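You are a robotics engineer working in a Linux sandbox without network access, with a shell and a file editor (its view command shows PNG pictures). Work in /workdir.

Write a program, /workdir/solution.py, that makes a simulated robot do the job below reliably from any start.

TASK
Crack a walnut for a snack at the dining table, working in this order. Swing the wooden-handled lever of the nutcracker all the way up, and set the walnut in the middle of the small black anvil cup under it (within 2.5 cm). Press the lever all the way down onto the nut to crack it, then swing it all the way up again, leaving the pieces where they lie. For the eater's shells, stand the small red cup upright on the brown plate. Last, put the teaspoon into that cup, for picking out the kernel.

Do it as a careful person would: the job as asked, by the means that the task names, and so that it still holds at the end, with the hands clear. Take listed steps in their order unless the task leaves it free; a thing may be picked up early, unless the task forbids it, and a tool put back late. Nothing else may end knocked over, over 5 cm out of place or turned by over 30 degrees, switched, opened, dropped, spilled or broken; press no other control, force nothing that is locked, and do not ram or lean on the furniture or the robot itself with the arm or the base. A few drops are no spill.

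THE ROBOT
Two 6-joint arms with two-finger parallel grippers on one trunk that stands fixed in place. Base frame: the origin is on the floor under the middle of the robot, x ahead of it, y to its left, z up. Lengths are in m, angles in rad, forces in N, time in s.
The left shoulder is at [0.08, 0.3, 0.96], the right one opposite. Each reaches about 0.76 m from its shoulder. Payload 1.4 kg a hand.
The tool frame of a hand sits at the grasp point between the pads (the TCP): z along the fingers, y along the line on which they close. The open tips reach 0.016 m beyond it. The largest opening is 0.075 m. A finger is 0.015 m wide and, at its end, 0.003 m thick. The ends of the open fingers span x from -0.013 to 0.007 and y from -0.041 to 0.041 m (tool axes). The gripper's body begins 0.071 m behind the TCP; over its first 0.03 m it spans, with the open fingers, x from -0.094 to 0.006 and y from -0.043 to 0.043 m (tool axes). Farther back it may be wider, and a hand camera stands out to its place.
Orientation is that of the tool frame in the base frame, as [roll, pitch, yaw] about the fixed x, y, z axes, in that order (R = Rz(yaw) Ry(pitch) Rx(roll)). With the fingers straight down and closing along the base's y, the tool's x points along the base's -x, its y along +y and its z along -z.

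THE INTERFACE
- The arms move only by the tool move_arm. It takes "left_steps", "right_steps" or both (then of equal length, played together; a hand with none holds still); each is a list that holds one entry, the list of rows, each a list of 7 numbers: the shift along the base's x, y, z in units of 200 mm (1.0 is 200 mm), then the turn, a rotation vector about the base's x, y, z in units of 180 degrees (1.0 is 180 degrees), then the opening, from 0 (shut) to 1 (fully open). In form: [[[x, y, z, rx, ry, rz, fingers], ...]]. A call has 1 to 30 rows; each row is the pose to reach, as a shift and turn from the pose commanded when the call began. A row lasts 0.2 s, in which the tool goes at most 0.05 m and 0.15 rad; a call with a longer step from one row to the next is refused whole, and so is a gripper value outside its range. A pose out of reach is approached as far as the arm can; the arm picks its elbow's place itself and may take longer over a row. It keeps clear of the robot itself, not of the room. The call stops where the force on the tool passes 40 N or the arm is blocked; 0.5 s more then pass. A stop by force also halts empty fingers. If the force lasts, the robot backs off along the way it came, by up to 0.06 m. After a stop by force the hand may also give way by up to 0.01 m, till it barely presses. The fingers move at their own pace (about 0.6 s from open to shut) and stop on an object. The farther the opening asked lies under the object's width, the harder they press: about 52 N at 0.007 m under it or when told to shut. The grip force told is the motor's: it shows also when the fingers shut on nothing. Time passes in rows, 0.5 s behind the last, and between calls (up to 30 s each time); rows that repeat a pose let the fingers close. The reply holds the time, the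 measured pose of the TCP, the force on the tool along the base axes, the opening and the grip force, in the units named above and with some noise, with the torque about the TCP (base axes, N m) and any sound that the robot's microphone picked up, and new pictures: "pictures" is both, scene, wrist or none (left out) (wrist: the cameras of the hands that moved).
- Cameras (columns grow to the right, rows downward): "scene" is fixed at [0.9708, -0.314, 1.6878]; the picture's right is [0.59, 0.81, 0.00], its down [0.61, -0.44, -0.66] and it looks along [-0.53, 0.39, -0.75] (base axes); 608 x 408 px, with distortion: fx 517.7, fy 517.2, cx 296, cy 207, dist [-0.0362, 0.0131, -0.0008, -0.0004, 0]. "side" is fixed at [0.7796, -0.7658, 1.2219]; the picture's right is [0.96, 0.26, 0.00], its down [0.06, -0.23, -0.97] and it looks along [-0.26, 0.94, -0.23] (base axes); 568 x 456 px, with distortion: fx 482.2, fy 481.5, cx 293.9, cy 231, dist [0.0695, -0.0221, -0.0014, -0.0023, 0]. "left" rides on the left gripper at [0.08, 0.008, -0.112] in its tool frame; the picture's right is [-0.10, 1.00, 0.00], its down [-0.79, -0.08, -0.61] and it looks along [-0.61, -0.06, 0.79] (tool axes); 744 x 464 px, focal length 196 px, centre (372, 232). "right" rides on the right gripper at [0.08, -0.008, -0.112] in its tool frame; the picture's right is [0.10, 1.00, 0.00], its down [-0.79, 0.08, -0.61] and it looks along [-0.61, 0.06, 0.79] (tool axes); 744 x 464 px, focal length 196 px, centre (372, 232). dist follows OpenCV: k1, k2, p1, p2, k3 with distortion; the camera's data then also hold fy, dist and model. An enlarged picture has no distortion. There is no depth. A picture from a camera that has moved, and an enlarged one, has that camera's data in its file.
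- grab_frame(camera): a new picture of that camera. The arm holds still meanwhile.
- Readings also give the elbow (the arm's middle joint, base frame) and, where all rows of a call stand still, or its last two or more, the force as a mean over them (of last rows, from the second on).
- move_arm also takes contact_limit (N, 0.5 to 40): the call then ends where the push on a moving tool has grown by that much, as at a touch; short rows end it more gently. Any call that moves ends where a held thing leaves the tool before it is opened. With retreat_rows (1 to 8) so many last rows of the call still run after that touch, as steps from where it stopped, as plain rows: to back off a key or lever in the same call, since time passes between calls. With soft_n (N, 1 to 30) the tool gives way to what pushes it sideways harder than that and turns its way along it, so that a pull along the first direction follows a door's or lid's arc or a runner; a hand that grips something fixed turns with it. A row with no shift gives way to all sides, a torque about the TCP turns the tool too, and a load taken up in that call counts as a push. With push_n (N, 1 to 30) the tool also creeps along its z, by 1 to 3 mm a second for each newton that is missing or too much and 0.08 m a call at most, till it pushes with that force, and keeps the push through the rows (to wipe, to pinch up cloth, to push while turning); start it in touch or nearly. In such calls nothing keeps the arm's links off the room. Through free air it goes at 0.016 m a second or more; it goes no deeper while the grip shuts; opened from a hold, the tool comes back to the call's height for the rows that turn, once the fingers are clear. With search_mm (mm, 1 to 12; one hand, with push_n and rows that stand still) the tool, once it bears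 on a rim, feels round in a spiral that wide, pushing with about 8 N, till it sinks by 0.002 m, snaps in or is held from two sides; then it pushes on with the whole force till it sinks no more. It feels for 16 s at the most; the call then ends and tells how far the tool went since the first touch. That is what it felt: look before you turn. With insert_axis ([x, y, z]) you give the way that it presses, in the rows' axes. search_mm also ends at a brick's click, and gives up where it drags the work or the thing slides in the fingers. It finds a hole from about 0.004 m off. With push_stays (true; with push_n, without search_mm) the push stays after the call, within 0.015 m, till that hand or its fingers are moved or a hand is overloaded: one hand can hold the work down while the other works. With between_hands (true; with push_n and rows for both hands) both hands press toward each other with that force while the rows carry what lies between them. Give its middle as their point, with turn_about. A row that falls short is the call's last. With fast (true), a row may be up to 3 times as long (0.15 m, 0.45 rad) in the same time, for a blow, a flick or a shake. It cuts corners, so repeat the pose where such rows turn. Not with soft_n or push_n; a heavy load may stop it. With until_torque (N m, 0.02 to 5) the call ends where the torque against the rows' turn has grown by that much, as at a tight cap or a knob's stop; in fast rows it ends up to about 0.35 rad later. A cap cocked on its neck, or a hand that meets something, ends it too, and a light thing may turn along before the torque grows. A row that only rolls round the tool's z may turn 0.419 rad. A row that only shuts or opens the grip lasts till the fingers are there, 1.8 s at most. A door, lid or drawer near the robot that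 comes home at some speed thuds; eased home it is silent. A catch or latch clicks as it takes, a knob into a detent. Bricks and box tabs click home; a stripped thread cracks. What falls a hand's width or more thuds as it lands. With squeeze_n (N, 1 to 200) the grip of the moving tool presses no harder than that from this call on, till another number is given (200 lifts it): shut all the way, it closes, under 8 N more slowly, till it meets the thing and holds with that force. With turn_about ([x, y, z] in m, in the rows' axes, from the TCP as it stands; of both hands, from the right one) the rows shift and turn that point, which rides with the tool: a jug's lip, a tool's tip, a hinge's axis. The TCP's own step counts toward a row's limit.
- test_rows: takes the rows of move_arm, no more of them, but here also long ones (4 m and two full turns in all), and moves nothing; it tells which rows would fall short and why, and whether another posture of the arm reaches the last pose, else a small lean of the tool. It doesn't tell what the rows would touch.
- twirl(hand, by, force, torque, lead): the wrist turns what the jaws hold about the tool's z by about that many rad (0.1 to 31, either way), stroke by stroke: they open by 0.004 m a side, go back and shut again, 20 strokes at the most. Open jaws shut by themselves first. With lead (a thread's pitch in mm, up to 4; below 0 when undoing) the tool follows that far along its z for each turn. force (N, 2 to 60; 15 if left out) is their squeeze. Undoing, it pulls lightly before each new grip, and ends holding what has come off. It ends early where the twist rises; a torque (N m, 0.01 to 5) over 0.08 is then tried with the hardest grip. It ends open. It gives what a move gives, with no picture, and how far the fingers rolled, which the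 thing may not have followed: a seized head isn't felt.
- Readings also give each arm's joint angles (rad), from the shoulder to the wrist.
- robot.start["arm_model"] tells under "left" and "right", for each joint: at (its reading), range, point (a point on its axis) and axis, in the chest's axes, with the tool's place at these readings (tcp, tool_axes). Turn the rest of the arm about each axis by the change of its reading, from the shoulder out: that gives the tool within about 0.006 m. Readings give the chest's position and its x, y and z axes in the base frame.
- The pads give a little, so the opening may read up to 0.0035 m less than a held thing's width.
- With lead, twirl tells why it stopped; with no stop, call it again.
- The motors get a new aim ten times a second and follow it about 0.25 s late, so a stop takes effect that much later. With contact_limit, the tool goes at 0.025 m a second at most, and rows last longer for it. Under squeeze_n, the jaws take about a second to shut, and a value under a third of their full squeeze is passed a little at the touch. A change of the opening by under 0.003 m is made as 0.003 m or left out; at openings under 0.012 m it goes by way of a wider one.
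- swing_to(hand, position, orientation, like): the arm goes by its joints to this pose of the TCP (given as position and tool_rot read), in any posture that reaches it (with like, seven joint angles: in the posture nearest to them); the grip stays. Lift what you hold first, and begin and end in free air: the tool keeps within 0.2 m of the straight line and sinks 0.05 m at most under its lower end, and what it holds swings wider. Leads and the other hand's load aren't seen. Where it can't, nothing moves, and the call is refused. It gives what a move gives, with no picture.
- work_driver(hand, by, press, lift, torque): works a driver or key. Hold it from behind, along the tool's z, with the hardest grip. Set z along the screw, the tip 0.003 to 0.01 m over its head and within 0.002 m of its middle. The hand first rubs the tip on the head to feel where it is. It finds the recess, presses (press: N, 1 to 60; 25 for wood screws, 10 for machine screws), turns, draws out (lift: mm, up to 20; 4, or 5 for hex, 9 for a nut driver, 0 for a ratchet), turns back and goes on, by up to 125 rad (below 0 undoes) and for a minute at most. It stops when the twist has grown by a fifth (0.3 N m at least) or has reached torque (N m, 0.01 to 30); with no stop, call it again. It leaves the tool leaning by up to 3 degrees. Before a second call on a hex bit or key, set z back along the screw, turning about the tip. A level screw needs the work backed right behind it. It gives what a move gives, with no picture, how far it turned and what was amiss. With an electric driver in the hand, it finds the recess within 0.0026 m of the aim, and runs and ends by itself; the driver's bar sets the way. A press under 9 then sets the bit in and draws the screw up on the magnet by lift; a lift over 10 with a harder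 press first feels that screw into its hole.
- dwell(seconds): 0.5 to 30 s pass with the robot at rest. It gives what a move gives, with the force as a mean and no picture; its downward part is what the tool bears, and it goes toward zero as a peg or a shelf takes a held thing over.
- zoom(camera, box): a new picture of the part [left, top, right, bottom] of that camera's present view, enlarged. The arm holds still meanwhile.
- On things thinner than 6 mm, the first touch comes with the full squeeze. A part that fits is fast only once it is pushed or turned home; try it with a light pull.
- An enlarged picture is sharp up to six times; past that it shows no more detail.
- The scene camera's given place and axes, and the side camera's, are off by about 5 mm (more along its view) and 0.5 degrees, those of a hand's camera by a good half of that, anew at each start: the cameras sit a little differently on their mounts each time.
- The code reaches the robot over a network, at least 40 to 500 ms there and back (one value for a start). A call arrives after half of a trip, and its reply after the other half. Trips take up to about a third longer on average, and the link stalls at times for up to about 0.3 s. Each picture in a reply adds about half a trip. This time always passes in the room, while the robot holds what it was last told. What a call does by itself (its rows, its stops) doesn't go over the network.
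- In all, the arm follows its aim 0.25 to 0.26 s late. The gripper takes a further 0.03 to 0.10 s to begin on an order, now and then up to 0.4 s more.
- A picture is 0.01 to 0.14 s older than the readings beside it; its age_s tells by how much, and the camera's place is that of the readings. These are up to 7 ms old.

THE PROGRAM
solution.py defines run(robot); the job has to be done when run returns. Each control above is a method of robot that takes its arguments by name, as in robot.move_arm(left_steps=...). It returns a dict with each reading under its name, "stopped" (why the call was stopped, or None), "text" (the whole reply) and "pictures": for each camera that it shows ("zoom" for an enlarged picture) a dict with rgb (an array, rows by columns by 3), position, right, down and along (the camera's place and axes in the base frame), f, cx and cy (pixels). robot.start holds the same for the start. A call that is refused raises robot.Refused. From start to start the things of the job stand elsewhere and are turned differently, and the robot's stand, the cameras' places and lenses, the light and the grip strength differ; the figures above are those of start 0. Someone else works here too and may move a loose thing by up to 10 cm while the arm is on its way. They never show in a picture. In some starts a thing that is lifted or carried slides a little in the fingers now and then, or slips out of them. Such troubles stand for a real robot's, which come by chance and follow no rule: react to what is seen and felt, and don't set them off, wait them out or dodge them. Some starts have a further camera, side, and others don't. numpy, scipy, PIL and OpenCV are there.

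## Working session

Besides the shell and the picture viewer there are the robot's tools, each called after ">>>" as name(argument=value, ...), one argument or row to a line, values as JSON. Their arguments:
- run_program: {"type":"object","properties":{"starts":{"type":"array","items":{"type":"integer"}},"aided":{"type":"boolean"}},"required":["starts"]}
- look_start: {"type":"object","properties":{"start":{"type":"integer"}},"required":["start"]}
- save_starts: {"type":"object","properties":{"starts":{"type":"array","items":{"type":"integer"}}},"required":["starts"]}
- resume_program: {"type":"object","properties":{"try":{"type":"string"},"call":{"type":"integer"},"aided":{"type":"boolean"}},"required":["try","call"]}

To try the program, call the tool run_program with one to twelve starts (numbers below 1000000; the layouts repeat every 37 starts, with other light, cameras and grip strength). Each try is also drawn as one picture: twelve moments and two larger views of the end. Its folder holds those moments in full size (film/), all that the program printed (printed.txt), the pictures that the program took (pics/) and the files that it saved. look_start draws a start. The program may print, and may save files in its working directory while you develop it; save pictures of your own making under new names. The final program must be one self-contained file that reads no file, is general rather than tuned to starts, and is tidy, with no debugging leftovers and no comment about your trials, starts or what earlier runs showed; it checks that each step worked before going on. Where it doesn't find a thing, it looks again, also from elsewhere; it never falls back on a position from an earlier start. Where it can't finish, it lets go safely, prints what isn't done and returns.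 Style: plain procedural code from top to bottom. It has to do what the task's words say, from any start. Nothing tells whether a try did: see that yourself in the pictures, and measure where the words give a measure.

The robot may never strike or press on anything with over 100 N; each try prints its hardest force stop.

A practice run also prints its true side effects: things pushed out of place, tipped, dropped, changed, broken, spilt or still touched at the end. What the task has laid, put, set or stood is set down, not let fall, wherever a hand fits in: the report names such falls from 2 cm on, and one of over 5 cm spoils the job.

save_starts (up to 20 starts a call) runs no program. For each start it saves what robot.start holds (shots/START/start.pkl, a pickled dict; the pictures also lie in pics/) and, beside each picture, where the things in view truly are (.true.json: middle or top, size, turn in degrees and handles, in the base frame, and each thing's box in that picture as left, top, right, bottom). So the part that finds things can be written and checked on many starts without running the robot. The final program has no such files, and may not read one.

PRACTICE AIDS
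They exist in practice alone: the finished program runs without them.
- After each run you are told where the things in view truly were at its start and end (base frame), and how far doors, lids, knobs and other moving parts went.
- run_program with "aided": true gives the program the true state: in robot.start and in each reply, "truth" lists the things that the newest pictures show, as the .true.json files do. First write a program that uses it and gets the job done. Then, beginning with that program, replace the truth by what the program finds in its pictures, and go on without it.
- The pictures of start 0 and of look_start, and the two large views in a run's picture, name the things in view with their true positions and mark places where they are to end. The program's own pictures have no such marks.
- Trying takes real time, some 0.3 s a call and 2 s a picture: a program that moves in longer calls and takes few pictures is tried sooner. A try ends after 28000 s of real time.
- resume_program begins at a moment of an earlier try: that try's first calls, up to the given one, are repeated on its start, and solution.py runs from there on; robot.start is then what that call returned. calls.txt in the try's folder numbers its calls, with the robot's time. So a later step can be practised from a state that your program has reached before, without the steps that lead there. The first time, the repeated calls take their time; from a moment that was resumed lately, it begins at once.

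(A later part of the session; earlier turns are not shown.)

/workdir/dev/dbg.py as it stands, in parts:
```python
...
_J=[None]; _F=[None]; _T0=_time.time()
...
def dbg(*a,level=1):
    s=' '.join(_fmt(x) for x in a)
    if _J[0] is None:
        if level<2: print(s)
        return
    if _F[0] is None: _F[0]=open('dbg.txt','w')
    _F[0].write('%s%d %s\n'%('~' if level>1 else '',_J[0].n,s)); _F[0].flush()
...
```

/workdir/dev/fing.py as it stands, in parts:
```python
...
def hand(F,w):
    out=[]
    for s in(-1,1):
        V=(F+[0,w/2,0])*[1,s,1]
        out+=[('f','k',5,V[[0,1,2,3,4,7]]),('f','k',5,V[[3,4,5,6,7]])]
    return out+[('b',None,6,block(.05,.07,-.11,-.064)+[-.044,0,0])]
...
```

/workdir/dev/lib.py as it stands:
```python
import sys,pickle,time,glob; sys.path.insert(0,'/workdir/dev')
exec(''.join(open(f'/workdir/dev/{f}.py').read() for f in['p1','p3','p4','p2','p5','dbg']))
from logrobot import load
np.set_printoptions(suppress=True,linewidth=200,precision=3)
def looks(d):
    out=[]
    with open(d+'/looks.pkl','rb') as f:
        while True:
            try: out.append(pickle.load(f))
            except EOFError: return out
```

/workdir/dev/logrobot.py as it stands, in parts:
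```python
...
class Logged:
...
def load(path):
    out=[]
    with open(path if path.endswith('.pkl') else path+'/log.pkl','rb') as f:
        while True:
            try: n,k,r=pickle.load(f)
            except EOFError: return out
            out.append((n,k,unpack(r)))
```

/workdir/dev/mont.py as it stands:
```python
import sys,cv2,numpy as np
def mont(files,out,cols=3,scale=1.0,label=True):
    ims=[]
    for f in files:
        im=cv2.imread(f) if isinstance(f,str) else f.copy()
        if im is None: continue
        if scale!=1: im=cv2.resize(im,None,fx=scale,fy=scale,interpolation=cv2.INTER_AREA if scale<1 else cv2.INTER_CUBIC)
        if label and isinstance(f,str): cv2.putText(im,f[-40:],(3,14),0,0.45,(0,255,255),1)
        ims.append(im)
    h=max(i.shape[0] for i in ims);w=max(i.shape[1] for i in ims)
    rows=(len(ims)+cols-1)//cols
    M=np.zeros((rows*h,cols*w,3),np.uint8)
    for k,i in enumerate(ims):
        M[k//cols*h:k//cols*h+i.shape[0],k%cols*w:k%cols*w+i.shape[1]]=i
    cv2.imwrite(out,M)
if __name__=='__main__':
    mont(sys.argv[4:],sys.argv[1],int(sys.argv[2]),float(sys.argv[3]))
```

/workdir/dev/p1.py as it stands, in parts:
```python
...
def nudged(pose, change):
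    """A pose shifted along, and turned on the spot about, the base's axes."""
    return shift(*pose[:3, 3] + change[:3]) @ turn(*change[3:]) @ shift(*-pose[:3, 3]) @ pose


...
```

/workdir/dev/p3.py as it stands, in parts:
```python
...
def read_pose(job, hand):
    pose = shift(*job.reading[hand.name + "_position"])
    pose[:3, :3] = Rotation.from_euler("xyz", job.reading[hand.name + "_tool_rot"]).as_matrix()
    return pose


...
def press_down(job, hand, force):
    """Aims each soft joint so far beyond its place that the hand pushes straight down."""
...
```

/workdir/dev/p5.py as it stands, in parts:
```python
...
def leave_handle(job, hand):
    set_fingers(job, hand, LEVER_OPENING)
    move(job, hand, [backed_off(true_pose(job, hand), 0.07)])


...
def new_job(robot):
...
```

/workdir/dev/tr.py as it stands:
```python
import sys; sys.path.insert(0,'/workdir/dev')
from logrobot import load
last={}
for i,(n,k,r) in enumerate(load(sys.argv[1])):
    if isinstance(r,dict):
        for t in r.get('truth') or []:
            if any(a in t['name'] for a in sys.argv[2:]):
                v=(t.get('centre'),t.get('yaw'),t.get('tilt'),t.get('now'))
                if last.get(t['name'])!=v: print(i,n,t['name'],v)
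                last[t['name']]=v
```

```bash
cd /workdir; grep -v '^~' runs/015_start2/dbg.txt | sed -n '20,100p' | grep -v 'TRUE \(plate\|cup\|spoon\)' | cut -c1-170; python dev/tr.py runs/015_start2 walnut | head -30
```

```text
16 travel right [574.1 -228.4 822.7] way 0 2
18 look right [-8.7 -8.2 15.9] [1.6 1.2 1.1] nut:(0.892,143) lev:(0.815,167)
18    EST lever 9.64
18    TRUE lever 10
21   settled [-0.8 -0.4 0.5] (-3.7,-0.8,1.6)
27   settled [-4.4 0.2 -7.5] (-16,-6.1,20.5)
28 STOP stopped in row 1 (right hand): the force on the tool passed its limit at 52 N (the readings are from after the stop); the commanded pose is now the measured one
29 fingers 0.044 44 0.1
30 SETBACK stopped in row 1 (right hand): the force on the tool passed its limit at 52 N (the readings are from after the stop); the commanded pose is now the measured on
30 travel right [200.0 -400.0 970.0] way 0 22
32 sight scene (nutcracker,0.561,560,579,33.7,49.5,15.4) [598.2 -71.7 760.0] -0.0536 
33 sight scene (lever,0.827,250,347,28.2,-19.3,2.15) [598.2 23.3 834.0] 10 
34 sight scene (plate,0.553,314,314,37.2,45.2,18.6) [647.6 181.3 760.0] -3.63e-12 
35 sight scene (cup,0.907,179,179,20.4,36.6,38.4) [475.7 294.3 760.0] -6.44e-12 
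36 sight scene (spoon,0.955,158,162,54.8,66.5,4.66) [454.2 104.0 760.0] 149 
37 sight scene (walnut,0.736,72,72,57.6,66.7,32.8) [484.3 -37.1 774.5] -13.7 
37    TRUE lever 10
37    TRUE nutcracker [600.0 -65.0 799.0] 0 0
37    TRUE walnut [485.0 -32.0 775.0] -14 14
37 ===== raise the lever
37 lever hold right ((0,0,0,0),0.278,0.014)
37 travel right [552.5 -233.0 847.9] way 0 16.9
39 look right [-4.1 -7.5 9.8] [1.0 -0.3 0.5] nut:(0.839,136) lev:(0.898,165)
39 travel right [574.0 -228.3 821.7] way 0 2
41 look right [-7.4 -8.4 15.4] [1.2 1.3 0.9] nut:(0.888,137) lev:(0.798,163)
41    EST lever 9.51
41    TRUE lever 10
43   settled [0.2 0.5 1.0] (-2.9,-0.1,1.5)
49   settled [-6.6 0.2 -6.6] (-14.1,-6.2,19.3)
50 fingers 0.044 43.6 0.1
51 SETBACK the right hand met something on its way
51 travel right [200.0 -400.0 970.0] way 0 19.3
53 sight scene (nutcracker,0.603,560,579,33.6,49.6,15.6) [598.0 -71.7 760.0] -0.164 
54 sight scene (lever,0.834,250,347,28.6,-22.3,2.25) [598.2 23.3 834.0] 9.85 
55 sight scene (plate,0.547,314,314,37.2,44.9,18.5) [647.6 181.3 760.0] -4.66e-12 
56 sight scene (cup,0.917,179,179,20.3,36.2,38.2) [475.7 294.3 760.0] -9.35e-12 
57 sight scene (spoon,0.964,158,162,54.7,67.7,4.65) [454.2 104.0 760.0] 149 
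58 sight scene (walnut,0.777,72,72,57.5,66.8,32.6) [484.2 -37.1 774.5] -13.6 
58    TRUE lever 10
58    TRUE nutcracker [600.0 -65.0 799.0] 0 0
58    TRUE walnut [485.0 -32.0 775.0] -14 14
58 ===== raise the lever
58 lever hold right ((0,0,0,0),0.278,0.014)
58 travel right [551.9 -232.9 848.7] way 0 17.5
60 look right [-2.1 -7.5 8.7] [0.4 -0.5 0.2] nut:(0.707,139) lev:(0.915,169)
60 travel right [573.5 -228.3 822.3] way 0 2
62 look right [-3.5 -5.7 6.8] [-0.1 -1.1 -0.7] nut:(0.729,135) lev:(0.925,164)
62    EST lever 9.97
62    TRUE lever 10
63   settled [0.5 0.8 -1.0] (-4.7,0.3,1)
65   settled [-0.2 1.6 -2.4] (-5.7,-1,3.3)
66 fingers 0 21.1 5.8
68 swung (5.2,3.9,1.4) 21.6
68    TRUE lever -74.4
68    TRUE nutcracker [600.0 -65.0 799.0] 0 0
69 fingers 0.044 43.4 0.2
70 travel right [200.0 -400.0 970.0] way 0 17.4
72 sight scene (nutcracker,0.651,560,579,36.7,50.2,19.2) [597.8 -71.6 760.0] -0.275 
73 sight scene (lever,0.855,261,372,31.3,63.9,8.5) [598.3 23.4 834.0] -74.7 
74 sight scene (plate,0.556,314,314,37.1,45.2,18.5) [647.6 181.3 760.0] -6.46e-12 
75 sight scene (cup,0.916,179,179,20.6,36.4,38.3) [475.7 294.3 760.0] -1.25e-11 
76 sight scene (spoon,0.958,157,162,54.8,67.1,4.77) [454.1 104.0 760.0] 149 
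77 sight scene (walnut,0.74,71,71,57.8,67.2,33.5) [484.1 -37.1 774.5] -13.4 
77    TRUE lever -74.4
77    TRUE nutcracker [600.0 -65.0 799.0] 0 0
77    TRUE walnut [485.0 -32.0 775.0] -14 14
77 ===== place the walnut
77 grip walnut right (0.0936,0.396,[39.0 27.1 -30.6 -44.9],[18.8 33.7 39.4 43.5],[0.0 -10.0 75.0])
77 travel right [478.1 -35.6 852.2] way 0 25
79 look right [-7.3 -6.0 -1.7] [2.2 -0.8 0.3] nut:(0.828,356) lev:(0.687,26) pla:(0.791,231) spo:(0.92,111) wal:(0.651,71)
79 grip walnut right (0.1,0.436,[37.7 33.7 -23.0 -30.4],[20.8 42.8 28.8 27.4],[2.6 -9.7 44.8])
79 travel right [472.2 -38.0 819.2] way 0 6.22
0 start walnut ([0.485, -0.032, 0.775], -14.0, 14, None)
89 move_arm walnut ([0.484, -0.033, 0.795], -14.0, 15, None)
90 move_arm walnut ([0.59, -0.038, 0.848], 40.0, 23, None)
91 grab_frame walnut ([0.591, -0.038, 0.848], 40.0, 23, None)
92 move_arm walnut ([0.6, -0.019, 0.826], 40.0, 23, None)
94 move_arm walnut ([0.601, -0.017, 0.82], 40.0, 23, None)
95 move_arm walnut ([0.605, -0.013, 0.821], 40.0, 23, None)
96 move_arm walnut ([0.605, -0.013, 0.814], 40.0, 24, None)
97 move_arm walnut ([0.603, -0.013, 0.807], 40.0, 23, None)
100 move_arm walnut ([0.603, -0.012, 0.805], 42.0, 16, None)
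122 move_arm walnut ([0.603, -0.012, 0.805], 42.0, 15, None)
132 move_arm walnut ([0.603, -0.012, 0.805], 42.0, 16, None)
134 move_arm walnut ([0.603, -0.012, 0.805], 43.0, 16, None)
135 move_arm walnut ([0.603, -0.012, 0.804], 43.0, 16, None)
137 move_arm walnut ([0.603, -0.012, 0.804], 43.0, 17, None)
138 move_arm walnut ([0.603, -0.012, 0.804], 44.0, 17, None)
139 move_arm walnut ([0.603, -0.012, 0.805], 44.0, 16, None)
140 move_arm walnut ([0.603, -0.012, 0.805], 45.0, 16, None)
141 move_arm walnut ([-20.251, 42.146, -99.985], 45.0, 16, None)
```

View /workdir/runs/015_start2/film.png

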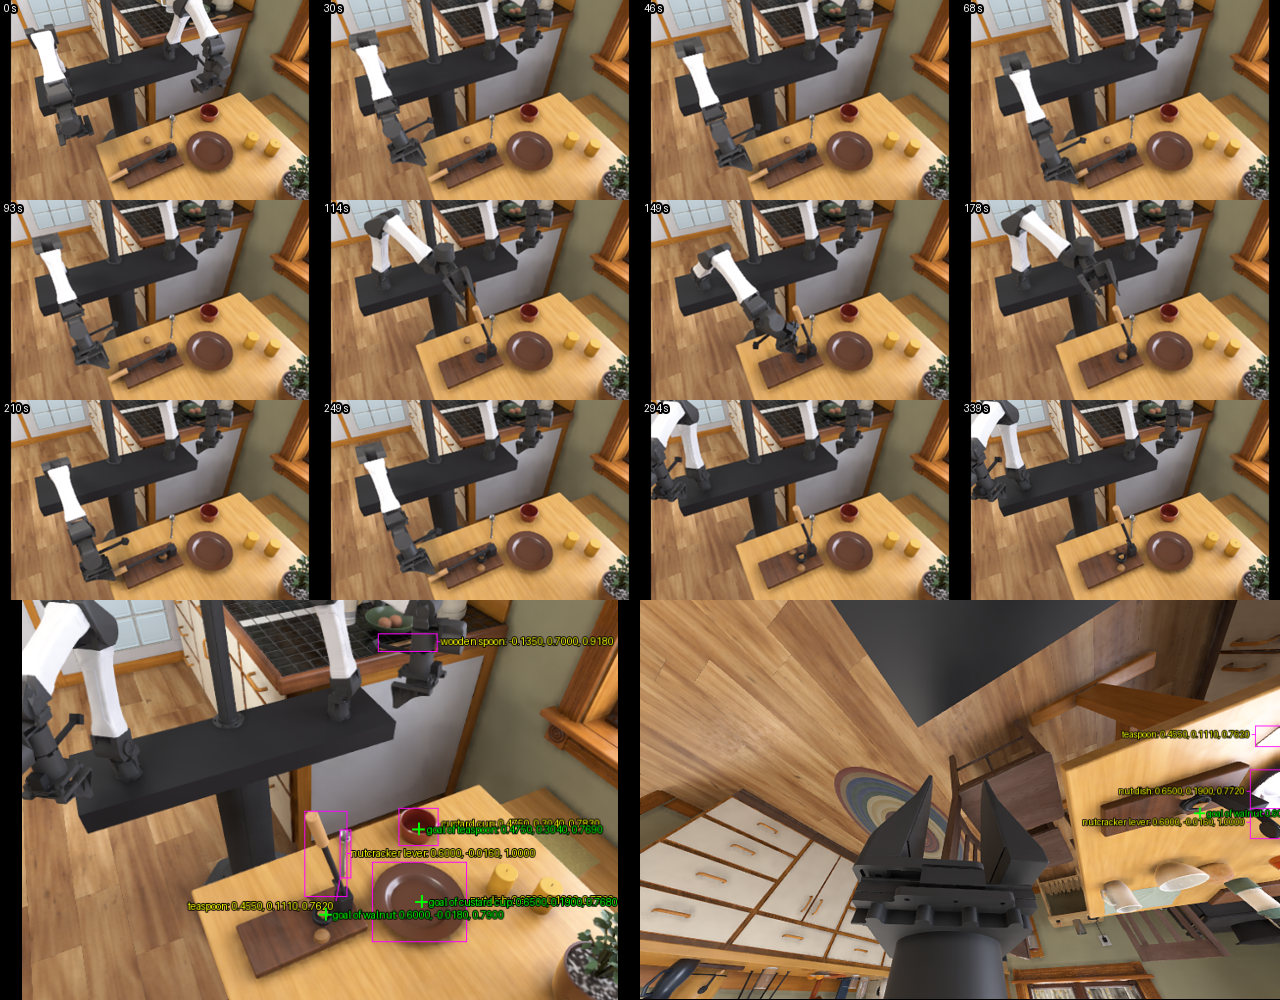

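```bash
cd /workdir; for s in 2 0 20; do echo == $s; grep -v '^~' runs/015_start$s/dbg.txt | grep -A40 '===== press' | grep 'press\|TEXT\|hold\|look\|fingers\|STOP\|TRUE walnut' | cut -c1-170; done; python dev/tr.py runs/015_start2 "nutcracker lever" | sed -n '5,22p'; sed -n '132,146p' runs/015_start2/calls.txt | cut -c1-200
```

```text
== 2
109 ===== press the lever
109 lever hold right ((0,0,0,0),0.277,0.014)
111 look right [-9.7 -5.8 5.4] [0.4 -1.3 1.1] lev:(0.871,180)
113 look right [-10.3 -4.0 5.4] [0.3 -0.6 0.7] lev:(0.908,166)
119 fingers 0 21 7.4
122 fingers 0.044 43.7 0
123 lever hold right ((0,7,0,0),0.331,0.0147)
125 look right [-2.1 -4.6 7.1] [1.0 -0.9 0.1] nut:(0.961,138) lev:(0.914,175)
127 look right [-3.1 -4.0 5.6] [0.9 -1.1 -0.0] nut:(0.975,131) lev:(0.941,166)
132 fingers 0 20.9 50.8
133 press 6 [-1.1 0.2 -4.4] (-1.5,0.1,4) 5.5
134 press 12 [-3.0 0.0 -9.1] (-0.9,-0.5,10) 6.1
135 press 20 [-5.1 -0.2 -13.2] (-1,0.1,19.9) 6.6
136 press 27 [-9.7 -0.2 -21.8] (1.6,0.1,25.4) 6.8
137 press 32 [-10.5 -1.0 -24.8] (-2.8,-0.7,30.7) 7.1
138 press 20 [-6.7 -0.5 -16.8] (-1.3,-0.3,22.7) 6.8
139 press 10 [-1.6 -0.4 -11.0] (-2,-0.5,13) 6.4
140    TRUE walnut [603.0 -12.0 805.0] 45 16
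141 fingers 0.044 43.7 0
== 0
67 ===== press the lever
67 lever hold right ((0,0,0,0),0.2,0.014)
69 look right [12.3 -8.9 -10.1] [-1.3 1.8 3.4] lev:(0.875,181)
71 look right [11.3 -8.1 -10.8] [-1.0 0.7 4.8] lev:(0.878,170)
76 fingers 0 20.9 9.3
79 fingers 0.044 43.9 0.1
80 lever hold right ((0,0,0,0),0.162,0.015)
82 look right [13.0 -5.1 -1.9] [1.2 2.0 0.8] nut:(0.967,156) lev:(0.879,182)
84 look right [12.9 -3.5 -1.6] [0.5 2.3 0.7] nut:(0.967,143) lev:(0.87,176)
90 fingers 0 20.7 51.6
91 press 6 [-0.6 -0.1 -3.5] (1.4,0.6,3.5) 5.4
92 press 12 [-2.3 -0.8 -8.6] (-3.1,0.1,9.8) 6
93 press 20 [-3.5 -0.8 -12.9] (-0.6,0.1,17.7) 6.4
94 press 27 [-6.2 -0.9 -18.6] (2.9,1.5,25.1) 6.6
95 press 32 [-8.1 -1.8 -25.8] (2.4,0.9,28.7) 6.8
96 press 20 [-4.6 -0.7 -17.0] (-3.9,-0.4,22.2) 6.7
97 press 10 [-1.8 -0.6 -10.7] (-1.8,-0.4,11.4) 6.3
98    TRUE walnut [601.0 36.0 805.0] 59 14
99 fingers 0.044 43.9 0.1
== 20
74 ===== press the lever
74 lever hold right ((0,0,0,0),0.296,0.014)
76 look right [4.6 -0.6 -11.4] [-0.6 3.7 0.5] lev:(0.932,173)
78 look right [3.0 1.6 -12.2] [-0.5 3.4 0.2] lev:(0.923,163)
83 fingers 0 21.1 9.5
86 fingers 0.044 43.7 0
87 lever hold right ((0,0,0,0),0.35,0.015)
89 look right [3.1 4.0 0.7] [-0.8 3.2 -0.8] nut:(0.919,146) lev:(0.939,178)
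91 look right [1.7 3.0 -2.4] [0.3 2.8 -0.7] nut:(0.96,136) lev:(0.949,166)
96 fingers 0 20.7 58.3
97 press 6 [-0.9 -0.4 -4.4] (0.3,-0.5,3.3) 5.4
98 press 12 [-2.3 -0.5 -10.8] (4.7,-0.2,9.5) 6.3
99 press 20 [-3.6 -0.6 -16.1] (-0.6,0.2,17.3) 6.8
100 press 27 [-5.9 -1.1 -21.3] (3.3,0.5,24.3) 7.1
101 press 32 [-8.2 -2.2 -28.6] (4.3,0.9,28.8) 7.2
102 press 20 [-4.8 -1.8 -19.8] (-2.9,-0.4,21.8) 7
103 press 10 [-1.4 -0.9 -13.2] (3.9,-0.2,11.6) 6.7
104    TRUE walnut [600.0 -17.0 804.0] -122 19
105 fingers 0.044 43.7 0.1
68 move_arm nutcracker lever ([0.6, -0.017, 1.0], None, None, -74.4)
119 move_arm nutcracker lever ([0.6, -0.016, 1.0], None, None, -74.6)
120 move_arm nutcracker lever ([0.599, -0.139, 0.87], None, None, -12.3)
121 move_arm nutcracker lever ([0.599, -0.142, 0.82], None, None, 4.5)
122 move_arm nutcracker lever ([0.599, -0.142, 0.819], None, None, 4.8)
132 move_arm nutcracker lever ([0.6, -0.142, 0.819], None, None, 4.8)
133 move_arm nutcracker lever ([0.6, -0.142, 0.817], None, None, 5.5)
134 move_arm nutcracker lever ([0.6, -0.142, 0.815], None, None, 6.1)
135 move_arm nutcracker lever ([0.6, -0.142, 0.814], None, None, 6.6)
136 move_arm nutcracker lever ([0.6, -0.142, 0.813], None, None, 6.8)
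137 move_arm nutcracker lever ([0.6, -0.142, 0.812], None, None, 7.1)
138 move_arm nutcracker lever ([0.6, -0.142, 0.813], None, None, 6.8)
139 move_arm nutcracker lever ([0.6, -0.142, 0.814], None, None, 6.4)
140 move_arm nutcracker lever ([0.6, -0.142, 0.816], None, None, 5.8)
141 move_arm nutcracker lever ([0.6, -0.141, 0.809], None, None, 8.2)
142 move_arm nutcracker lever ([0.6, -0.14, 0.803], None, None, 10.0)
156 move_arm nutcracker lever ([0.6, -0.088, 0.96], None, None, -47.2)
157 move_arm nutcracker lever ([0.6, -0.016, 1.0], None, None, -74.6)
132 209.8 s move_arm
133 212.0 s move_arm
134 214.1 s move_arm
135 216.5 s move_arm
136 218.7 s move_arm
137 220.6 s move_arm
138 223.4 s move_arm
139 226.1 s move_arm
140 228.5 s move_arm
141 229.8 s move_arm
142 231.8 s move_arm
143 236.2 s move_arm
144 236.2 s zoom
145 236.8 s zoom
146 238.9 s zoom
```

```bash
cd /workdir/dev; cat > t2.py <<'E'
from lib import *
L=load('/workdir/runs/015_start2')
for i in range(133,146):
    n,k,r=L[i]
    print(i,n,r['time_s'],r['right_position'],r['right_wrist_force'],r['right_gripper_width'],[(t['name'],t.get('now',t.get('centre'))) for t in r.get('truth') or [] if 'wal' in t['name'] or t['name']=='nutcracker lever' or 'shell' in t['name'] or 'kern' in t['name']])
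print(L[141][2]['text'][:900]); print(L[141][2].keys())
E
python t2.py
```

```text
133 move_arm 212.0 [0.602, -0.2223, 0.7983] [-1.5, 0.1, 4.0] 0.0208 [('nutcracker lever', 5.5), ('walnut', [0.603, -0.012, 0.805])]
134 move_arm 214.1 [0.6001, -0.2225, 0.7936] [-0.9, -0.5, 10.0] 0.0208 [('nutcracker lever', 6.1), ('walnut', [0.603, -0.012, 0.805])]
135 move_arm 216.5 [0.598, -0.2227, 0.7895] [-1.0, 0.1, 19.9] 0.0208 [('nutcracker lever', 6.6), ('walnut', [0.603, -0.012, 0.804])]
136 move_arm 218.7 [0.5934, -0.2227, 0.7809] [1.6, 0.1, 25.4] 0.0208 [('nutcracker lever', 6.8), ('walnut', [0.603, -0.012, 0.804])]
137 move_arm 220.6 [0.5926, -0.2235, 0.7779] [-2.8, -0.7, 30.7] 0.0208 [('nutcracker lever', 7.1), ('walnut', [0.603, -0.012, 0.804])]
138 move_arm 223.4 [0.5964, -0.223, 0.7859] [-1.3, -0.3, 22.7] 0.0206 [('nutcracker lever', 6.8), ('walnut', [0.603, -0.012, 0.804])]
139 move_arm 226.1 [0.6015, -0.2229, 0.7917] [-2.0, -0.5, 13.0] 0.0206 [('nutcracker lever', 6.4), ('walnut', [0.603, -0.012, 0.805])]
140 move_arm 228.5 [0.604, -0.2234, 0.7966] [-2.2, 0.0, 0.4] 0.0206 [('nutcracker lever', 5.8), ('walnut', [0.603, -0.012, 0.805])]
141 move_arm 229.8 [0.6034, -0.223, 0.7969] [3.9, 1.1, 0.3] 0.0437 [('nutcracker lever', 8.2), ('walnut', [-20.251, 42.146, -99.985])]
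142 move_arm 231.8 [0.5812, -0.2252, 0.8548] [6.9, -0.4, 0.3] 0.0437 [('nutcracker lever', 10.0), ('walnut', [-20.251, 42.146, -99.985])]
143 move_arm 236.2 [0.2044, -0.3977, 0.9602] [0.1, 1.3, -1.0] 0.0437 [('nutcracker lever', 10.0), ('walnut', [-20.251, 42.146, -99.985])]Traceback (most recent call last):
  File "/workdir/dev/t2.py", line 5, in <module>
    print(i,n,r['time_s'],r['right_position'],r['right_wrist_force'],r['right_gripper_width'],[(t['name'],t.get('now',t.get('centre'))) for t in r.get('truth') or [] if 'wal' in t['name'] or t['name']=='nutcracker lever' or 'shell' in t['name'] or 'kern' in t['name']])
              ~^^^^^^^^^^
KeyError: 'time_s'
```

```bash
cd /workdir/dev; cat > t2.py <<'E'
from lib import *
L=load('/workdir/runs/015_start2')
print(L[141][2]['text'][:700]); print(L[141][1]); print([t for t in L[141][2]['truth'] if 'wal' in t['name']], [t['name'] for t in L[160][2].get('truth',[])])
for d in sorted(glob.glob('/workdir/runs/0[01]*')):
    if d[-12:-9] in('014',): continue
    try: L=load(d)
    except Exception as e: continue
    s='';
    for i,(n,k,r) in enumerate(L):
        if not isinstance(r,dict) or 'right_wrist_force' not in r: continue
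        T={t['name']:t for t in r.get('truth') or []}
        if 'walnut' in T and 'nutcracker lever' in T and abs(T['walnut']['centre'][2])>.8 and T['nutcracker lever']['now']>3:
            s+=' %.0f/%.1f/%.0f'%(r['right_wrist_force'][2],T['nutcracker lever']['now'],r['right_gripper_width']*1e3); w=T['walnut']['centre']
    if s: print(d[-11:],w,s[-420:])
E
python t2.py
```

```text
time_s: 229.8
left_position: [0.2019, 0.4016, 0.9696]
left_tool_rot: [3.134, 0.002, -2.527]
left_wrist_force: [0.5, -1.0, 0.2]
left_mean force: [0.01, 0.04, -0.06]
left_moment: [0.02, 0.0, 0.03]
left_gripper_width: 0.075
left_finger_force: 0.0
left_joint angles: [-0.614, -0.206, 0.0, 2.051, 1.295, 1.578, -0.002]
left_elbow: [0.0321, 0.2801, 1.2178]
right_position: [0.6034, -0.223, 0.7969]
right_tool_rot: [2.833, -0.043, 1.553]
right_wrist_force: [3.9, 1.1, 0.3]
right_mean force: [3.88, 0.4, -0.78]
right_moment: [-0.03, -0.04, -0.06]
right_gripper_width: 0.0437
right_finger_force: 0.0
right_joint angles: [0.056, 0.948, 0.0, 1.229, 0.653, 1.552, 1.653]
right_elbow: [0.294, -0.287, 1.114]
right
{'right_steps': [[[0.0, 0.0, 0.0, 0.0, 0.0, 0.0, 0.5866666666666667], [0.0, 0.0, 0.0, 0.0, 0.0, 0.0, 0.5866666666666667], [0.0, 0.0, 0.0, 0.0, 0.0, 0.0, 0.5866666666666667]]], 'squeeze_n': 200}
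[{'name': 'walnut', 'centre': [-20.251, 42.146, -99.985], 'size': [0.038, 0.032, 0.031], 'yaw': 45.0, 'tilt': 16, 'foot_top_z': [-100.006, -99.964]}] ['nutcracker lever', 'walnut', 'nutcracker anvil', 'custard cup', 'nut dish', 'teaspoon', 'wooden spoon']
/007_start0 [0.603, 0.041, 0.807]  1/4.3/21 6/6.0/21 8/6.6/21 11/6.9/21 10/7.0/20 9/7.0/20 -0/5.6/19 -0/5.9/50 -2/5.9/50
/007_start1 [0.602, -0.022, 0.805]  1/4.0/21 5/4.9/21 9/5.3/21 9/5.2/20 8/5.1/19 -0/4.6/19 1/4.0/50 -2/4.0/50
/008_start0 [0.601, 0.037, 0.805]  2/3.8/21 5/4.9/21 9/5.6/21 12/5.9/21 16/6.2/21 20/6.5/21 5/5.8/21 2/4.9/50 -4/5.0/50
/009_start0 [0.601, 0.039, 0.806]  2/4.4/21 9/5.7/21 16/6.2/21 21/6.5/21 24/6.9/21 29/7.2/21 31/7.5/21 7/5.9/21 5/6.9/21 20/7.6/21 6/7.0/21 6/7.0/22 -0/5.4/0 -1/5.4/50 -1/5.4/50
/010_start0 [0.602, 0.041, 0.806]  6/5.4/21 19/6.4/21 27/7.1/21 32/7.5/21 35/7.7/21 35/8.0/21 25/7.7/21 31/8.0/21 32/8.1/21
/011_start0 [0.603, 0.041, 0.806]  -0/4.3/40 -0/4.3/40 -1/4.3/40 -3/4.3/40 -2/4.3/40 -0/4.3/40 -2/4.7/0 1/4.3/0 1/4.3/0 2/4.3/0 17/4.3/0 25/4.3/0 32/4.3/0 25/4.3/0 16/4.3/0 8/4.3/0 31/4.3/0 25/4.3/0 14/4.3/0 9/4.3/0 -3/4.3/0
/012_start0 [0.603, 0.039, 0.806]  -0/4.3/40 1/4.3/40 1/4.3/40 -0/4.3/40 -0/4.3/40 -0/4.2/21 4/5.3/21 13/6.1/21 20/6.7/21 27/7.3/21 34/7.8/21 34/8.1/21 24/7.6/21 14/7.1/21 8/7.2/21 32/8.1/21 25/8.1/21 14/7.6/21 6/7.2/21
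/013_start1 [0.599, -0.016, 0.806]  -0/4.1/22 -2/5.2/44 -2/5.2/44 -2/5.2/75 0/5.2/44 0/5.2/44 1/5.2/44 0/5.2/44 1/5.2/44 1/5.3/21 4/6.1/21 10/6.9/21 17/7.5/21 23/8.8/21 29/8.8/21 22/8.5/21 11/8.1/21 -0/6.8/21 -1/6.7/44 -2/6.7/44 -2/6.7/75 2/6.7/44 0/6.7/44 1/6.7/44 3/6.7/44 2/6.7/44 1/6.7/21
013_start20 [0.6, -0.017, 0.804]  0/4.5/22 -2/5.4/44 -3/5.4/44 -3/5.4/75 0/5.4/44 1/5.4/44 1/5.4/44 2/5.4/44 0/5.4/44 2/5.4/44 0/5.4/44 1/5.4/21 4/5.8/21 10/6.4/21 18/6.9/21 25/7.1/21 28/7.3/21 23/7.1/21 12/6.7/21 0/5.5/21 -1/5.4/44 -3/5.4/44 -2/5.4/75 2/5.4/44 1/5.4/44 1/5.4/44 2/5.4/44 1/5.4/44 -0/5.2/21
/013_start6 [0.552, 0.133, 0.804]  -2/3.8/44 -3/5.0/44 -2/5.0/44 -3/5.0/44 -1/5.0/75 2/5.0/44 1/5.0/44 2/5.0/44 2/5.0/44 -0/5.0/44 1/4.9/21 4/5.4/21 10/6.2/21 18/6.6/21 24/6.9/21 31/7.1/20 23/7.0/20 12/6.6/20 0/5.7/20 0/5.3/44 0/5.3/44 -2/5.3/44 -2/5.3/44 -2/5.3/44 -2/5.3/44 -2/5.3/44 -2/5.3/44 -3/5.3/44 -2/5.3/44
/015_start0 [0.601, 0.036, 0.805]  0/4.4/22 -2/4.9/44 -1/4.9/44 -3/4.9/75 0/4.9/44 1/4.9/44 0/4.9/44 1/4.9/44 1/4.9/44 1/4.9/44 1/4.9/21 4/5.4/21 10/6.0/21 18/6.4/21 25/6.6/21 29/6.8/21 22/6.7/21 11/6.3/21 -1/5.0/21 1/5.0/44 -3/5.0/44 1/5.0/44 0/5.0/75 2/5.0/44 1/5.0/44 1/5.0/44 2/5.0/44 2/5.0/44 -0/4.9/22
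/015_start2 [-20.251, 42.146, -99.985]  0/4.5/21 -2/4.8/44 -2/4.8/44 -0/4.8/75 2/4.8/44 0/4.8/44 0/4.8/44 0/4.8/44 0/4.8/44 1/4.8/21 4/5.5/21 10/6.1/21 20/6.6/21 25/6.8/21 31/7.1/21 23/6.8/21 13/6.4/21 0/5.8/21 0/8.2/44 0/10.0/44 -1/10.0/44 2/10.0/75 1/10.0/44 1/10.0/44 3/10.0/44 2/10.0/22
015_start20 [0.6, -0.017, 0.804]  -0/3.7/22 -2/4.7/44 -1/4.7/44 -1/4.7/75 0/4.7/44 0/4.7/44 1/4.7/44 2/4.7/44 1/4.7/44 0/4.7/21 3/5.4/21 10/6.3/21 17/6.8/21 24/7.1/21 29/7.2/21 22/7.0/21 12/6.7/21 -1/5.3/21 -1/5.3/44 -2/5.3/44 1/5.3/44 1/5.3/75 2/5.3/44 2/5.3/44 2/5.3/44 3/5.3/44 1/5.3/44 1/5.4/22
```

```bash
cd /workdir; grep -v '^~' runs/015_start2/dbg.txt | grep -n 'walnut,' | tail -16 | head -5; ls runs/015_start2/fit | tr '\n' ' ' | cut -c200-600; python dev/mont.py /tmp/a.jpg 2 1 runs/015_start2/fit/{018,062}.jpg $(grep 'walnut,' runs/015_start2/dbg.txt | awk '$1>105 && $1<175{printf "runs/015_start2/fit/%03d.jpg ",$1}' | cut -d' ' -f1-2)
```

```text
88:77 sight scene (walnut,0.74,71,71,57.8,67.2,33.5) [484.1 -37.1 774.5] -13.4 
131:109 sight scene (walnut,0.87,71,70,52.8,66.4,36) [601.2 -19.3 805.5] 45.4 
207:166 sight scene (walnut,0.853,71,70,19.2,60.6,5.36) [606.5 -26.3 805.5] 45.5 NO
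208:168 sight scene (walnut,0.799,70,71,19.1,63,5.56) [605.9 -26.0 804.5] -135 NO
209:169 sight scene (walnut,0.72,63,63,58.6,67.7,34.3) [644.6 -50.0 794.5] 116 
 073.jpg 074.jpg 075.jpg 076.jpg 077.jpg 079.jpg 081.jpg 091.jpg 093.jpg 104.jpg 105.jpg 106.jpg 107.jpg 108.jpg 109.jpg 111.jpg 113.jpg 125.jpg 127.jpg 144.jpg 145.jpg 146.jpg 147.jpg 148.jpg 150.jpg 152.jpg 161.jpg 162.jpg 163.jpg 164.jpg 165.jpg 166.jpg 168.jpg 169.jpg 170.jpg 171.jpg 172.jpg 173.jpg 174.jpg 175.jpg 176.jpg 177.jpg 178.jpg 179.jpg 180.jpg 181.jpg 182.jpg 183.jpg 184.jpg 185.jpg 
```

View /tmp/a.jpg

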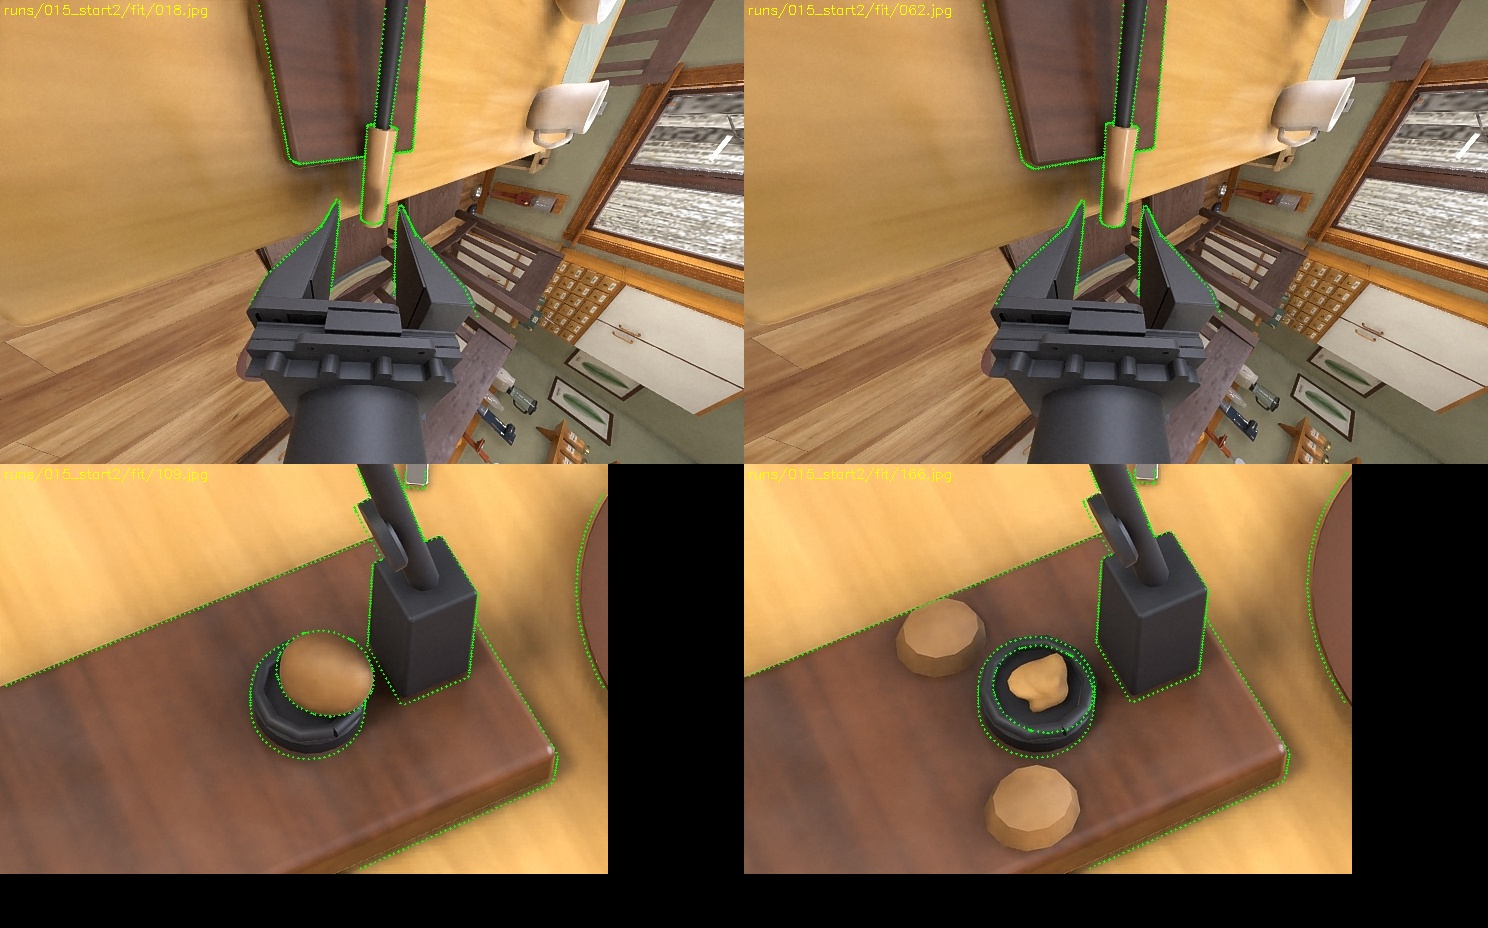

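```bash
cd /workdir; cat dev/x2.py | head -12; cat > solution.py <<'E'
def show(tag, r):
    T={t['name']:t for t in r.get('truth') or []}
    print(tag, r['time_s'], r['right_wrist_force'], r['right_gripper_width'], T.get('nutcracker lever',{}).get('now'), T.get('walnut',{}).get('centre'))
def run(robot):
    show('start', robot.start)
    for s in (1,2,5,20):
        show('dwell', robot.dwell(seconds=s))
    show('open', robot.move_arm(right_steps=[[[0,0,0,0,0,0,0.587]]]))
    for s in (0.5,2,10):
        show('dwell', robot.dwell(seconds=s))
E
```

```text
def run(robot):
    robot=Logged(robot); _J[0]=robot
    job=new_job(robot); robot.start['pictures']={**robot.grab_frame(camera='side')['pictures'],**robot.grab_frame(camera='scene')['pictures']}; job.things=truth_things(robot.truth); hand=job.hands[1]; hand.opening=0
    def rep(s):
        r=job.reading
        dbg(s,read_pose(job,hand)[:3,3]*1e3,r['right_wrist_force'],robot.truth['nutcracker lever']['now'],robot.truth['lever nutcracker']['tilt'],robot.truth['walnut']['centre'],len(r['truth']))
    def tr(f,*a,**k):
        try: f(*a,**k)
        except Setback: pass
    p0=read_pose(job,hand); set_fingers(job,hand,.04); tr(settle,job,hand,shift(0.002,-.027,-.02)@p0); set_fingers(job,hand,0)
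    if not .018<width(job,hand)<.026: return
```

>>> resume_program(
  try="015_start2",
  call=140,
  aided=true,
)

```text
start 2: the program ran to its end; ended at 274 s after 8 calls; force stops 1, the hardest at 52 N; side effects: none; picture: runs/016_start2/film.png
truly, at the start (base frame, m): nutcracker lever middle [0.6, -0.14, 0.803], turned to 10.0 degrees (shut -75.0, open 10.0); walnut middle [0.485, -0.032, 0.775], turned -14.0 degrees; nutcracker anvil top [0.6, -0.018, 0.79], turned 90.0 degrees; custard cup middle [0.475, 0.304, 0.783], turned -123.0 degrees; nut dish middle [0.65, 0.19, 0.772], turned 90.0 degrees; teaspoon middle [0.455, 0.111, 0.762], turned 149.0 degrees; beeswax candle middle [0.7, 0.37, 0.797], turned 90.0 degrees; lever nutcracker middle [0.6, -0.065, 0.799], turned 0.0 degrees; beeswax candle middle [0.77, 0.43, 0.797], turned 90.0 degrees
truly, at the end (base frame, m): nutcracker lever middle [0.6, -0.14, 0.803], turned to 10.0 degrees (shut -75.0, open 10.0); walnut middle [-20.251, 42.146, -99.985], turned 45.0 degrees; nutcracker anvil top [0.6, -0.018, 0.79], turned 90.0 degrees; custard cup middle [0.475, 0.304, 0.783], turned -123.0 degrees; nut dish middle [0.65, 0.19, 0.772], turned 90.0 degrees; teaspoon middle [0.455, 0.111, 0.762], turned 149.0 degrees; lever nutcracker middle [0.6, -0.065, 0.799], turned 0.0 degrees; chair middle [0.75, -0.43, 0.46], turned 180.0 degrees; wooden spoon middle [-0.135, 0.7, 0.918], turned 90.0 degrees
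truly, parts that move: nutcracker lever turns from -75 (shut) to 10 (open) degrees: 10 at the start, -74.6 to 10 on the way, 10 at the end
start 228.5 [-1.8, -0.4, 0.3] 0.0206 5.8 [0.603, -0.012, 0.805]
dwell 230.0 [-0.4, 0.5, 0.0] 0.0206 5.8 [0.603, -0.012, 0.805]
dwell 232.6 [-0.9, 1.5, -0.1] 0.0206 5.8 [0.603, -0.012, 0.805]
dwell 238.1 [-0.1, 0.1, 0.5] 0.0206 5.8 [0.603, -0.012, 0.805]
dwell 258.7 [0.1, 0.2, -0.1] 0.0206 5.8 [0.603, -0.012, 0.805]
open 259.6 [2.0, 0.7, -0.4] 0.0437 5.0 [0.603, -0.012, 0.805]
dwell 260.7 [0.4, 0.1, -1.2] 0.0437 10.0 [-20.251, 42.146, -99.985]
dwell 263.2 [0.5, -0.3, -1.6] 0.0437 10.0 [-20.251, 42.146, -99.985]
dwell 273.8 [0.0, 0.5, -0.7] 0.0437 10.0 [-20.251, 42.146, -99.985]
```

>>> resume_program(
  try="015_start0",
  call=97,
  aided=true,
)

```text
start 0: the program ran to its end; ended at 229 s after 8 calls; force stops 0; side effects: none; picture: runs/017_start0/film.png
truly, at the start (base frame, m): nutcracker lever middle [0.6, -0.09, 0.803], turned to 10.0 degrees (shut -75.0, open 10.0); walnut middle [0.464, -0.155, 0.775], turned 51.0 degrees; nutcracker anvil top [0.6, 0.032, 0.79], turned 90.0 degrees; custard cup middle [0.47, 0.329, 0.783], turned 138.0 degrees; nut dish middle [0.686, 0.263, 0.772], turned -2.0 degrees; teaspoon middle [0.486, 0.122, 0.762], turned -100.0 degrees; beeswax candle middle [0.7, 0.42, 0.797], turned 90.0 degrees; lever nutcracker middle [0.6, -0.015, 0.799], turned 0.0 degrees; beeswax candle middle [0.77, 0.48, 0.797], turned 90.0 degrees
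truly, at the end (base frame, m): nutcracker lever middle [0.596, -0.094, 0.818], turned to 5.2 degrees (shut -75.0, open 10.0); walnut middle [0.599, 0.035, 0.805], turned 58.0 degrees; nutcracker anvil top [0.599, 0.03, 0.79], turned 89.0 degrees; custard cup middle [0.47, 0.329, 0.783], turned 138.0 degrees; nut dish middle [0.686, 0.263, 0.772], turned -2.0 degrees; teaspoon middle [0.486, 0.122, 0.762], turned -100.0 degrees; lever nutcracker middle [0.598, -0.017, 0.799], turned -1.0 degrees; chair middle [0.75, -0.38, 0.46], turned 180.0 degrees
truly, parts that move: nutcracker lever turns from -75 (shut) to 10 (open) degrees: 10 at the start, -75 to 10 on the way, 5.2 at the end
start 182.5 [-2.5, -1.1, 11.2] 0.0207 6.3 [0.601, 0.036, 0.804]
dwell 184.2 [-3.3, 0.2, 11.8] 0.0207 6.3 [0.601, 0.036, 0.804]
dwell 186.8 [-3.0, 0.0, 11.0] 0.0207 6.3 [0.6, 0.036, 0.804]
dwell 192.5 [-2.2, -0.8, 10.7] 0.0207 6.3 [0.6, 0.036, 0.804]
dwell 213.2 [-2.6, 0.2, 11.7] 0.0207 6.3 [0.6, 0.036, 0.804]
open 214.3 [-4.5, -0.4, 7.7] 0.0435 5.2 [0.599, 0.035, 0.805]
dwell 215.5 [-3.0, -1.0, 8.4] 0.0435 5.2 [0.599, 0.035, 0.805]
dwell 218.1 [-5.0, -0.3, 7.5] 0.0435 5.2 [0.599, 0.035, 0.805]
dwell 228.8 [-4.0, -1.0, 7.9] 0.0435 5.2 [0.599, 0.035, 0.805]
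```

```bash
cd /workdir; tail -3 runs/010_start0/calls.txt; tail -3 runs/012_start0/calls.txt; cat > solution.py <<'E'
def show(tag, r):
    T={t['name']:t for t in r.get('truth') or []}
    print(tag, r['time_s'], r['right_wrist_force'], r['right_gripper_width'], T.get('nutcracker lever',{}).get('now'), T.get('walnut',{}).get('centre'))
    return r
def run(robot):
    r=show('start', robot.start)
    for i in range(20):
        if r['right_wrist_force'][2]<5: break
        r=robot.move_arm(right_steps=[[[0,0,0.04,0,0,0,0]]])
    show('eased', r)
    show('open', robot.move_arm(right_steps=[[[0,0,0,0,0,0,0.8]]]))
    show('up', robot.move_arm(right_steps=[[[0,0,.1*i,0,0,0,0.8] for i in range(1,5)]]))
    show('dwell', robot.dwell(seconds=3))
E
```

```text
73 146.5 s move_arm
74 153.2 s move_arm
75 159.9 s move_arm
86 155.8 s move_arm
87 158.3 s move_arm
88 158.5 s zoom
```

>>> resume_program(
  try="015_start2",
  call=134,
  aided=true,
)

```text
start 2: the program ran to its end; ended at 222 s after 6 calls; force stops 1, the hardest at 52 N; side effects: nut lever is still touched; picture: runs/018_start2/film.png
truly, at the start (base frame, m): nutcracker lever middle [0.6, -0.14, 0.803], turned to 10.0 degrees (shut -75.0, open 10.0); walnut middle [0.485, -0.032, 0.775], turned -14.0 degrees; nutcracker anvil top [0.6, -0.018, 0.79], turned 90.0 degrees; custard cup middle [0.475, 0.304, 0.783], turned -123.0 degrees; nut dish middle [0.65, 0.19, 0.772], turned 90.0 degrees; teaspoon middle [0.455, 0.111, 0.762], turned 149.0 degrees; beeswax candle middle [0.7, 0.37, 0.797], turned 90.0 degrees; lever nutcracker middle [0.6, -0.065, 0.799], turned 0.0 degrees; beeswax candle middle [0.77, 0.43, 0.797], turned 90.0 degrees
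truly, at the end (base frame, m): nutcracker lever middle [0.582, -0.145, 0.824], turned to 3.2 degrees (shut -75.0, open 10.0); walnut middle [0.596, -0.015, 0.805], turned 39.0 degrees; nutcracker anvil top [0.593, -0.021, 0.79], turned 85.0 degrees; custard cup middle [0.475, 0.304, 0.783], turned -123.0 degrees; nut dish middle [0.65, 0.19, 0.772], turned 90.0 degrees; teaspoon middle [0.455, 0.111, 0.762], turned 149.0 degrees; lever nutcracker middle [0.589, -0.068, 0.799], turned -5.0 degrees; wooden spoon middle [-0.135, 0.7, 0.918], turned 90.0 degrees
truly, parts that move: nutcracker lever turns from -75 (shut) to 10 (open) degrees: 10 at the start, -74.6 to 10 on the way, 3.2 at the end
start 214.1 [-1.3, -1.0, 10.6] 0.0208 6.1 [0.603, -0.012, 0.805]
eased 216.4 [5.6, -0.4, 4.0] 0.0208 5.8 [0.603, -0.012, 0.805]
open 217.3 [0.6, 1.6, 2.6] 0.0602 5.4 [0.603, -0.012, 0.805]
up 218.8 [-4.9, -0.8, -2.3] 0.0599 3.2 [0.596, -0.015, 0.805]
dwell 222.4 [1.1, -0.1, -2.8] 0.0599 3.2 [0.596, -0.015, 0.805]
```

```bash
cd /workdir/dev; cat > x4.py <<'E'

def show(tag, r):
    T={t['name']:t for t in r.get('truth') or []}
    print(tag, r['time_s'], r['right_wrist_force'], r['right_gripper_width'], T.get('nutcracker lever',{}).get('now'), T.get('walnut',{}).get('centre'))
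def run(robot):
    robot=Logged(robot); _J[0]=robot
    job=new_job(robot); hand=job.hands[1]; hand.opening=0
    show('start',robot.start)
    L=_load(SRC); aim=None
    for n,k,r in L[:CALL+1]:
        if n=='start' or (n=='move_arm' and r['stopped'] and 'right_steps' in k): job.reading=r; aim=read_pose(job,hand)
        elif n=='move_arm' and 'right_steps' in k: aim=nudged(aim,np.array(k['right_steps'][0][-1][:6])*np.repeat([.2,np.pi],3))
    job.reading=robot.start; hand.aim=aim
    for f in FORCES:
        try: press_down(job,hand,f)
        except Setback as e: print(e)
        show(f,job.reading)
    leave_handle(job,hand); show('left',robot.dwell(seconds=3))
from logrobot import load as _load
E
cat > bx.sh <<'E'
cd /workdir/dev; cat p1.py p3.py p4.py p2.py p5.py dbg.py x4.py > ../solution.py; echo "SRC,CALL,FORCES='/workdir/runs/$1',$2,[$3]" >> ../solution.py
E
sh bx.sh 015_start2 134 4,0
```

```text
(no output)
```

>>> resume_program(
  try="015_start2",
  call=134,
  aided=true,
)

```text
start 2: the program ran to its end; ended at 226 s after 5 calls; force stops 0; side effects: none; picture: runs/019_start2/film.png
truly, at the start (base frame, m): nutcracker lever middle [0.6, -0.14, 0.803], turned to 10.0 degrees (shut -75.0, open 10.0); walnut middle [0.485, -0.032, 0.775], turned -14.0 degrees; nutcracker anvil top [0.6, -0.018, 0.79], turned 90.0 degrees; custard cup middle [0.475, 0.304, 0.783], turned -123.0 degrees; nut dish middle [0.65, 0.19, 0.772], turned 90.0 degrees; teaspoon middle [0.455, 0.111, 0.762], turned 149.0 degrees; beeswax candle middle [0.7, 0.37, 0.797], turned 90.0 degrees; lever nutcracker middle [0.6, -0.065, 0.799], turned 0.0 degrees; beeswax candle middle [0.77, 0.43, 0.797], turned 90.0 degrees
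truly, at the end (base frame, m): nutcracker lever middle [0.6, -0.142, 0.818], turned to 5.0 degrees (shut -75.0, open 10.0); walnut middle [0.603, -0.012, 0.805], turned 44.0 degrees; nutcracker anvil top [0.6, -0.018, 0.79], turned 90.0 degrees; custard cup middle [0.475, 0.304, 0.783], turned -123.0 degrees; nut dish middle [0.65, 0.19, 0.772], turned 90.0 degrees; teaspoon middle [0.455, 0.111, 0.762], turned 149.0 degrees; lever nutcracker middle [0.6, -0.065, 0.799], turned 0.0 degrees; wooden spoon middle [-0.135, 0.7, 0.918], turned 90.0 degrees
truly, parts that move: nutcracker lever turns from -75 (shut) to 10 (open) degrees: 10 at the start, 5 to 10 on the way, 5 at the end
start 214.1 [-1.3, -1.0, 10.6] 0.0208 6.1 [0.603, -0.012, 0.805]
4 217.2 [-4.2, -1.4, 5.8] 0.0208 6.0 [0.603, -0.012, 0.805]
0 219.0 [-1.3, -1.1, 1.7] 0.0208 5.8 [0.603, -0.012, 0.805]
left 226.1 [5.3, 0.4, -0.7] 0.0438 5.0 [0.603, -0.012, 0.805]
```

```bash
sh /workdir/dev/bx.sh 010_start0 75 20,10,4,0
```

```text
(no output)
```

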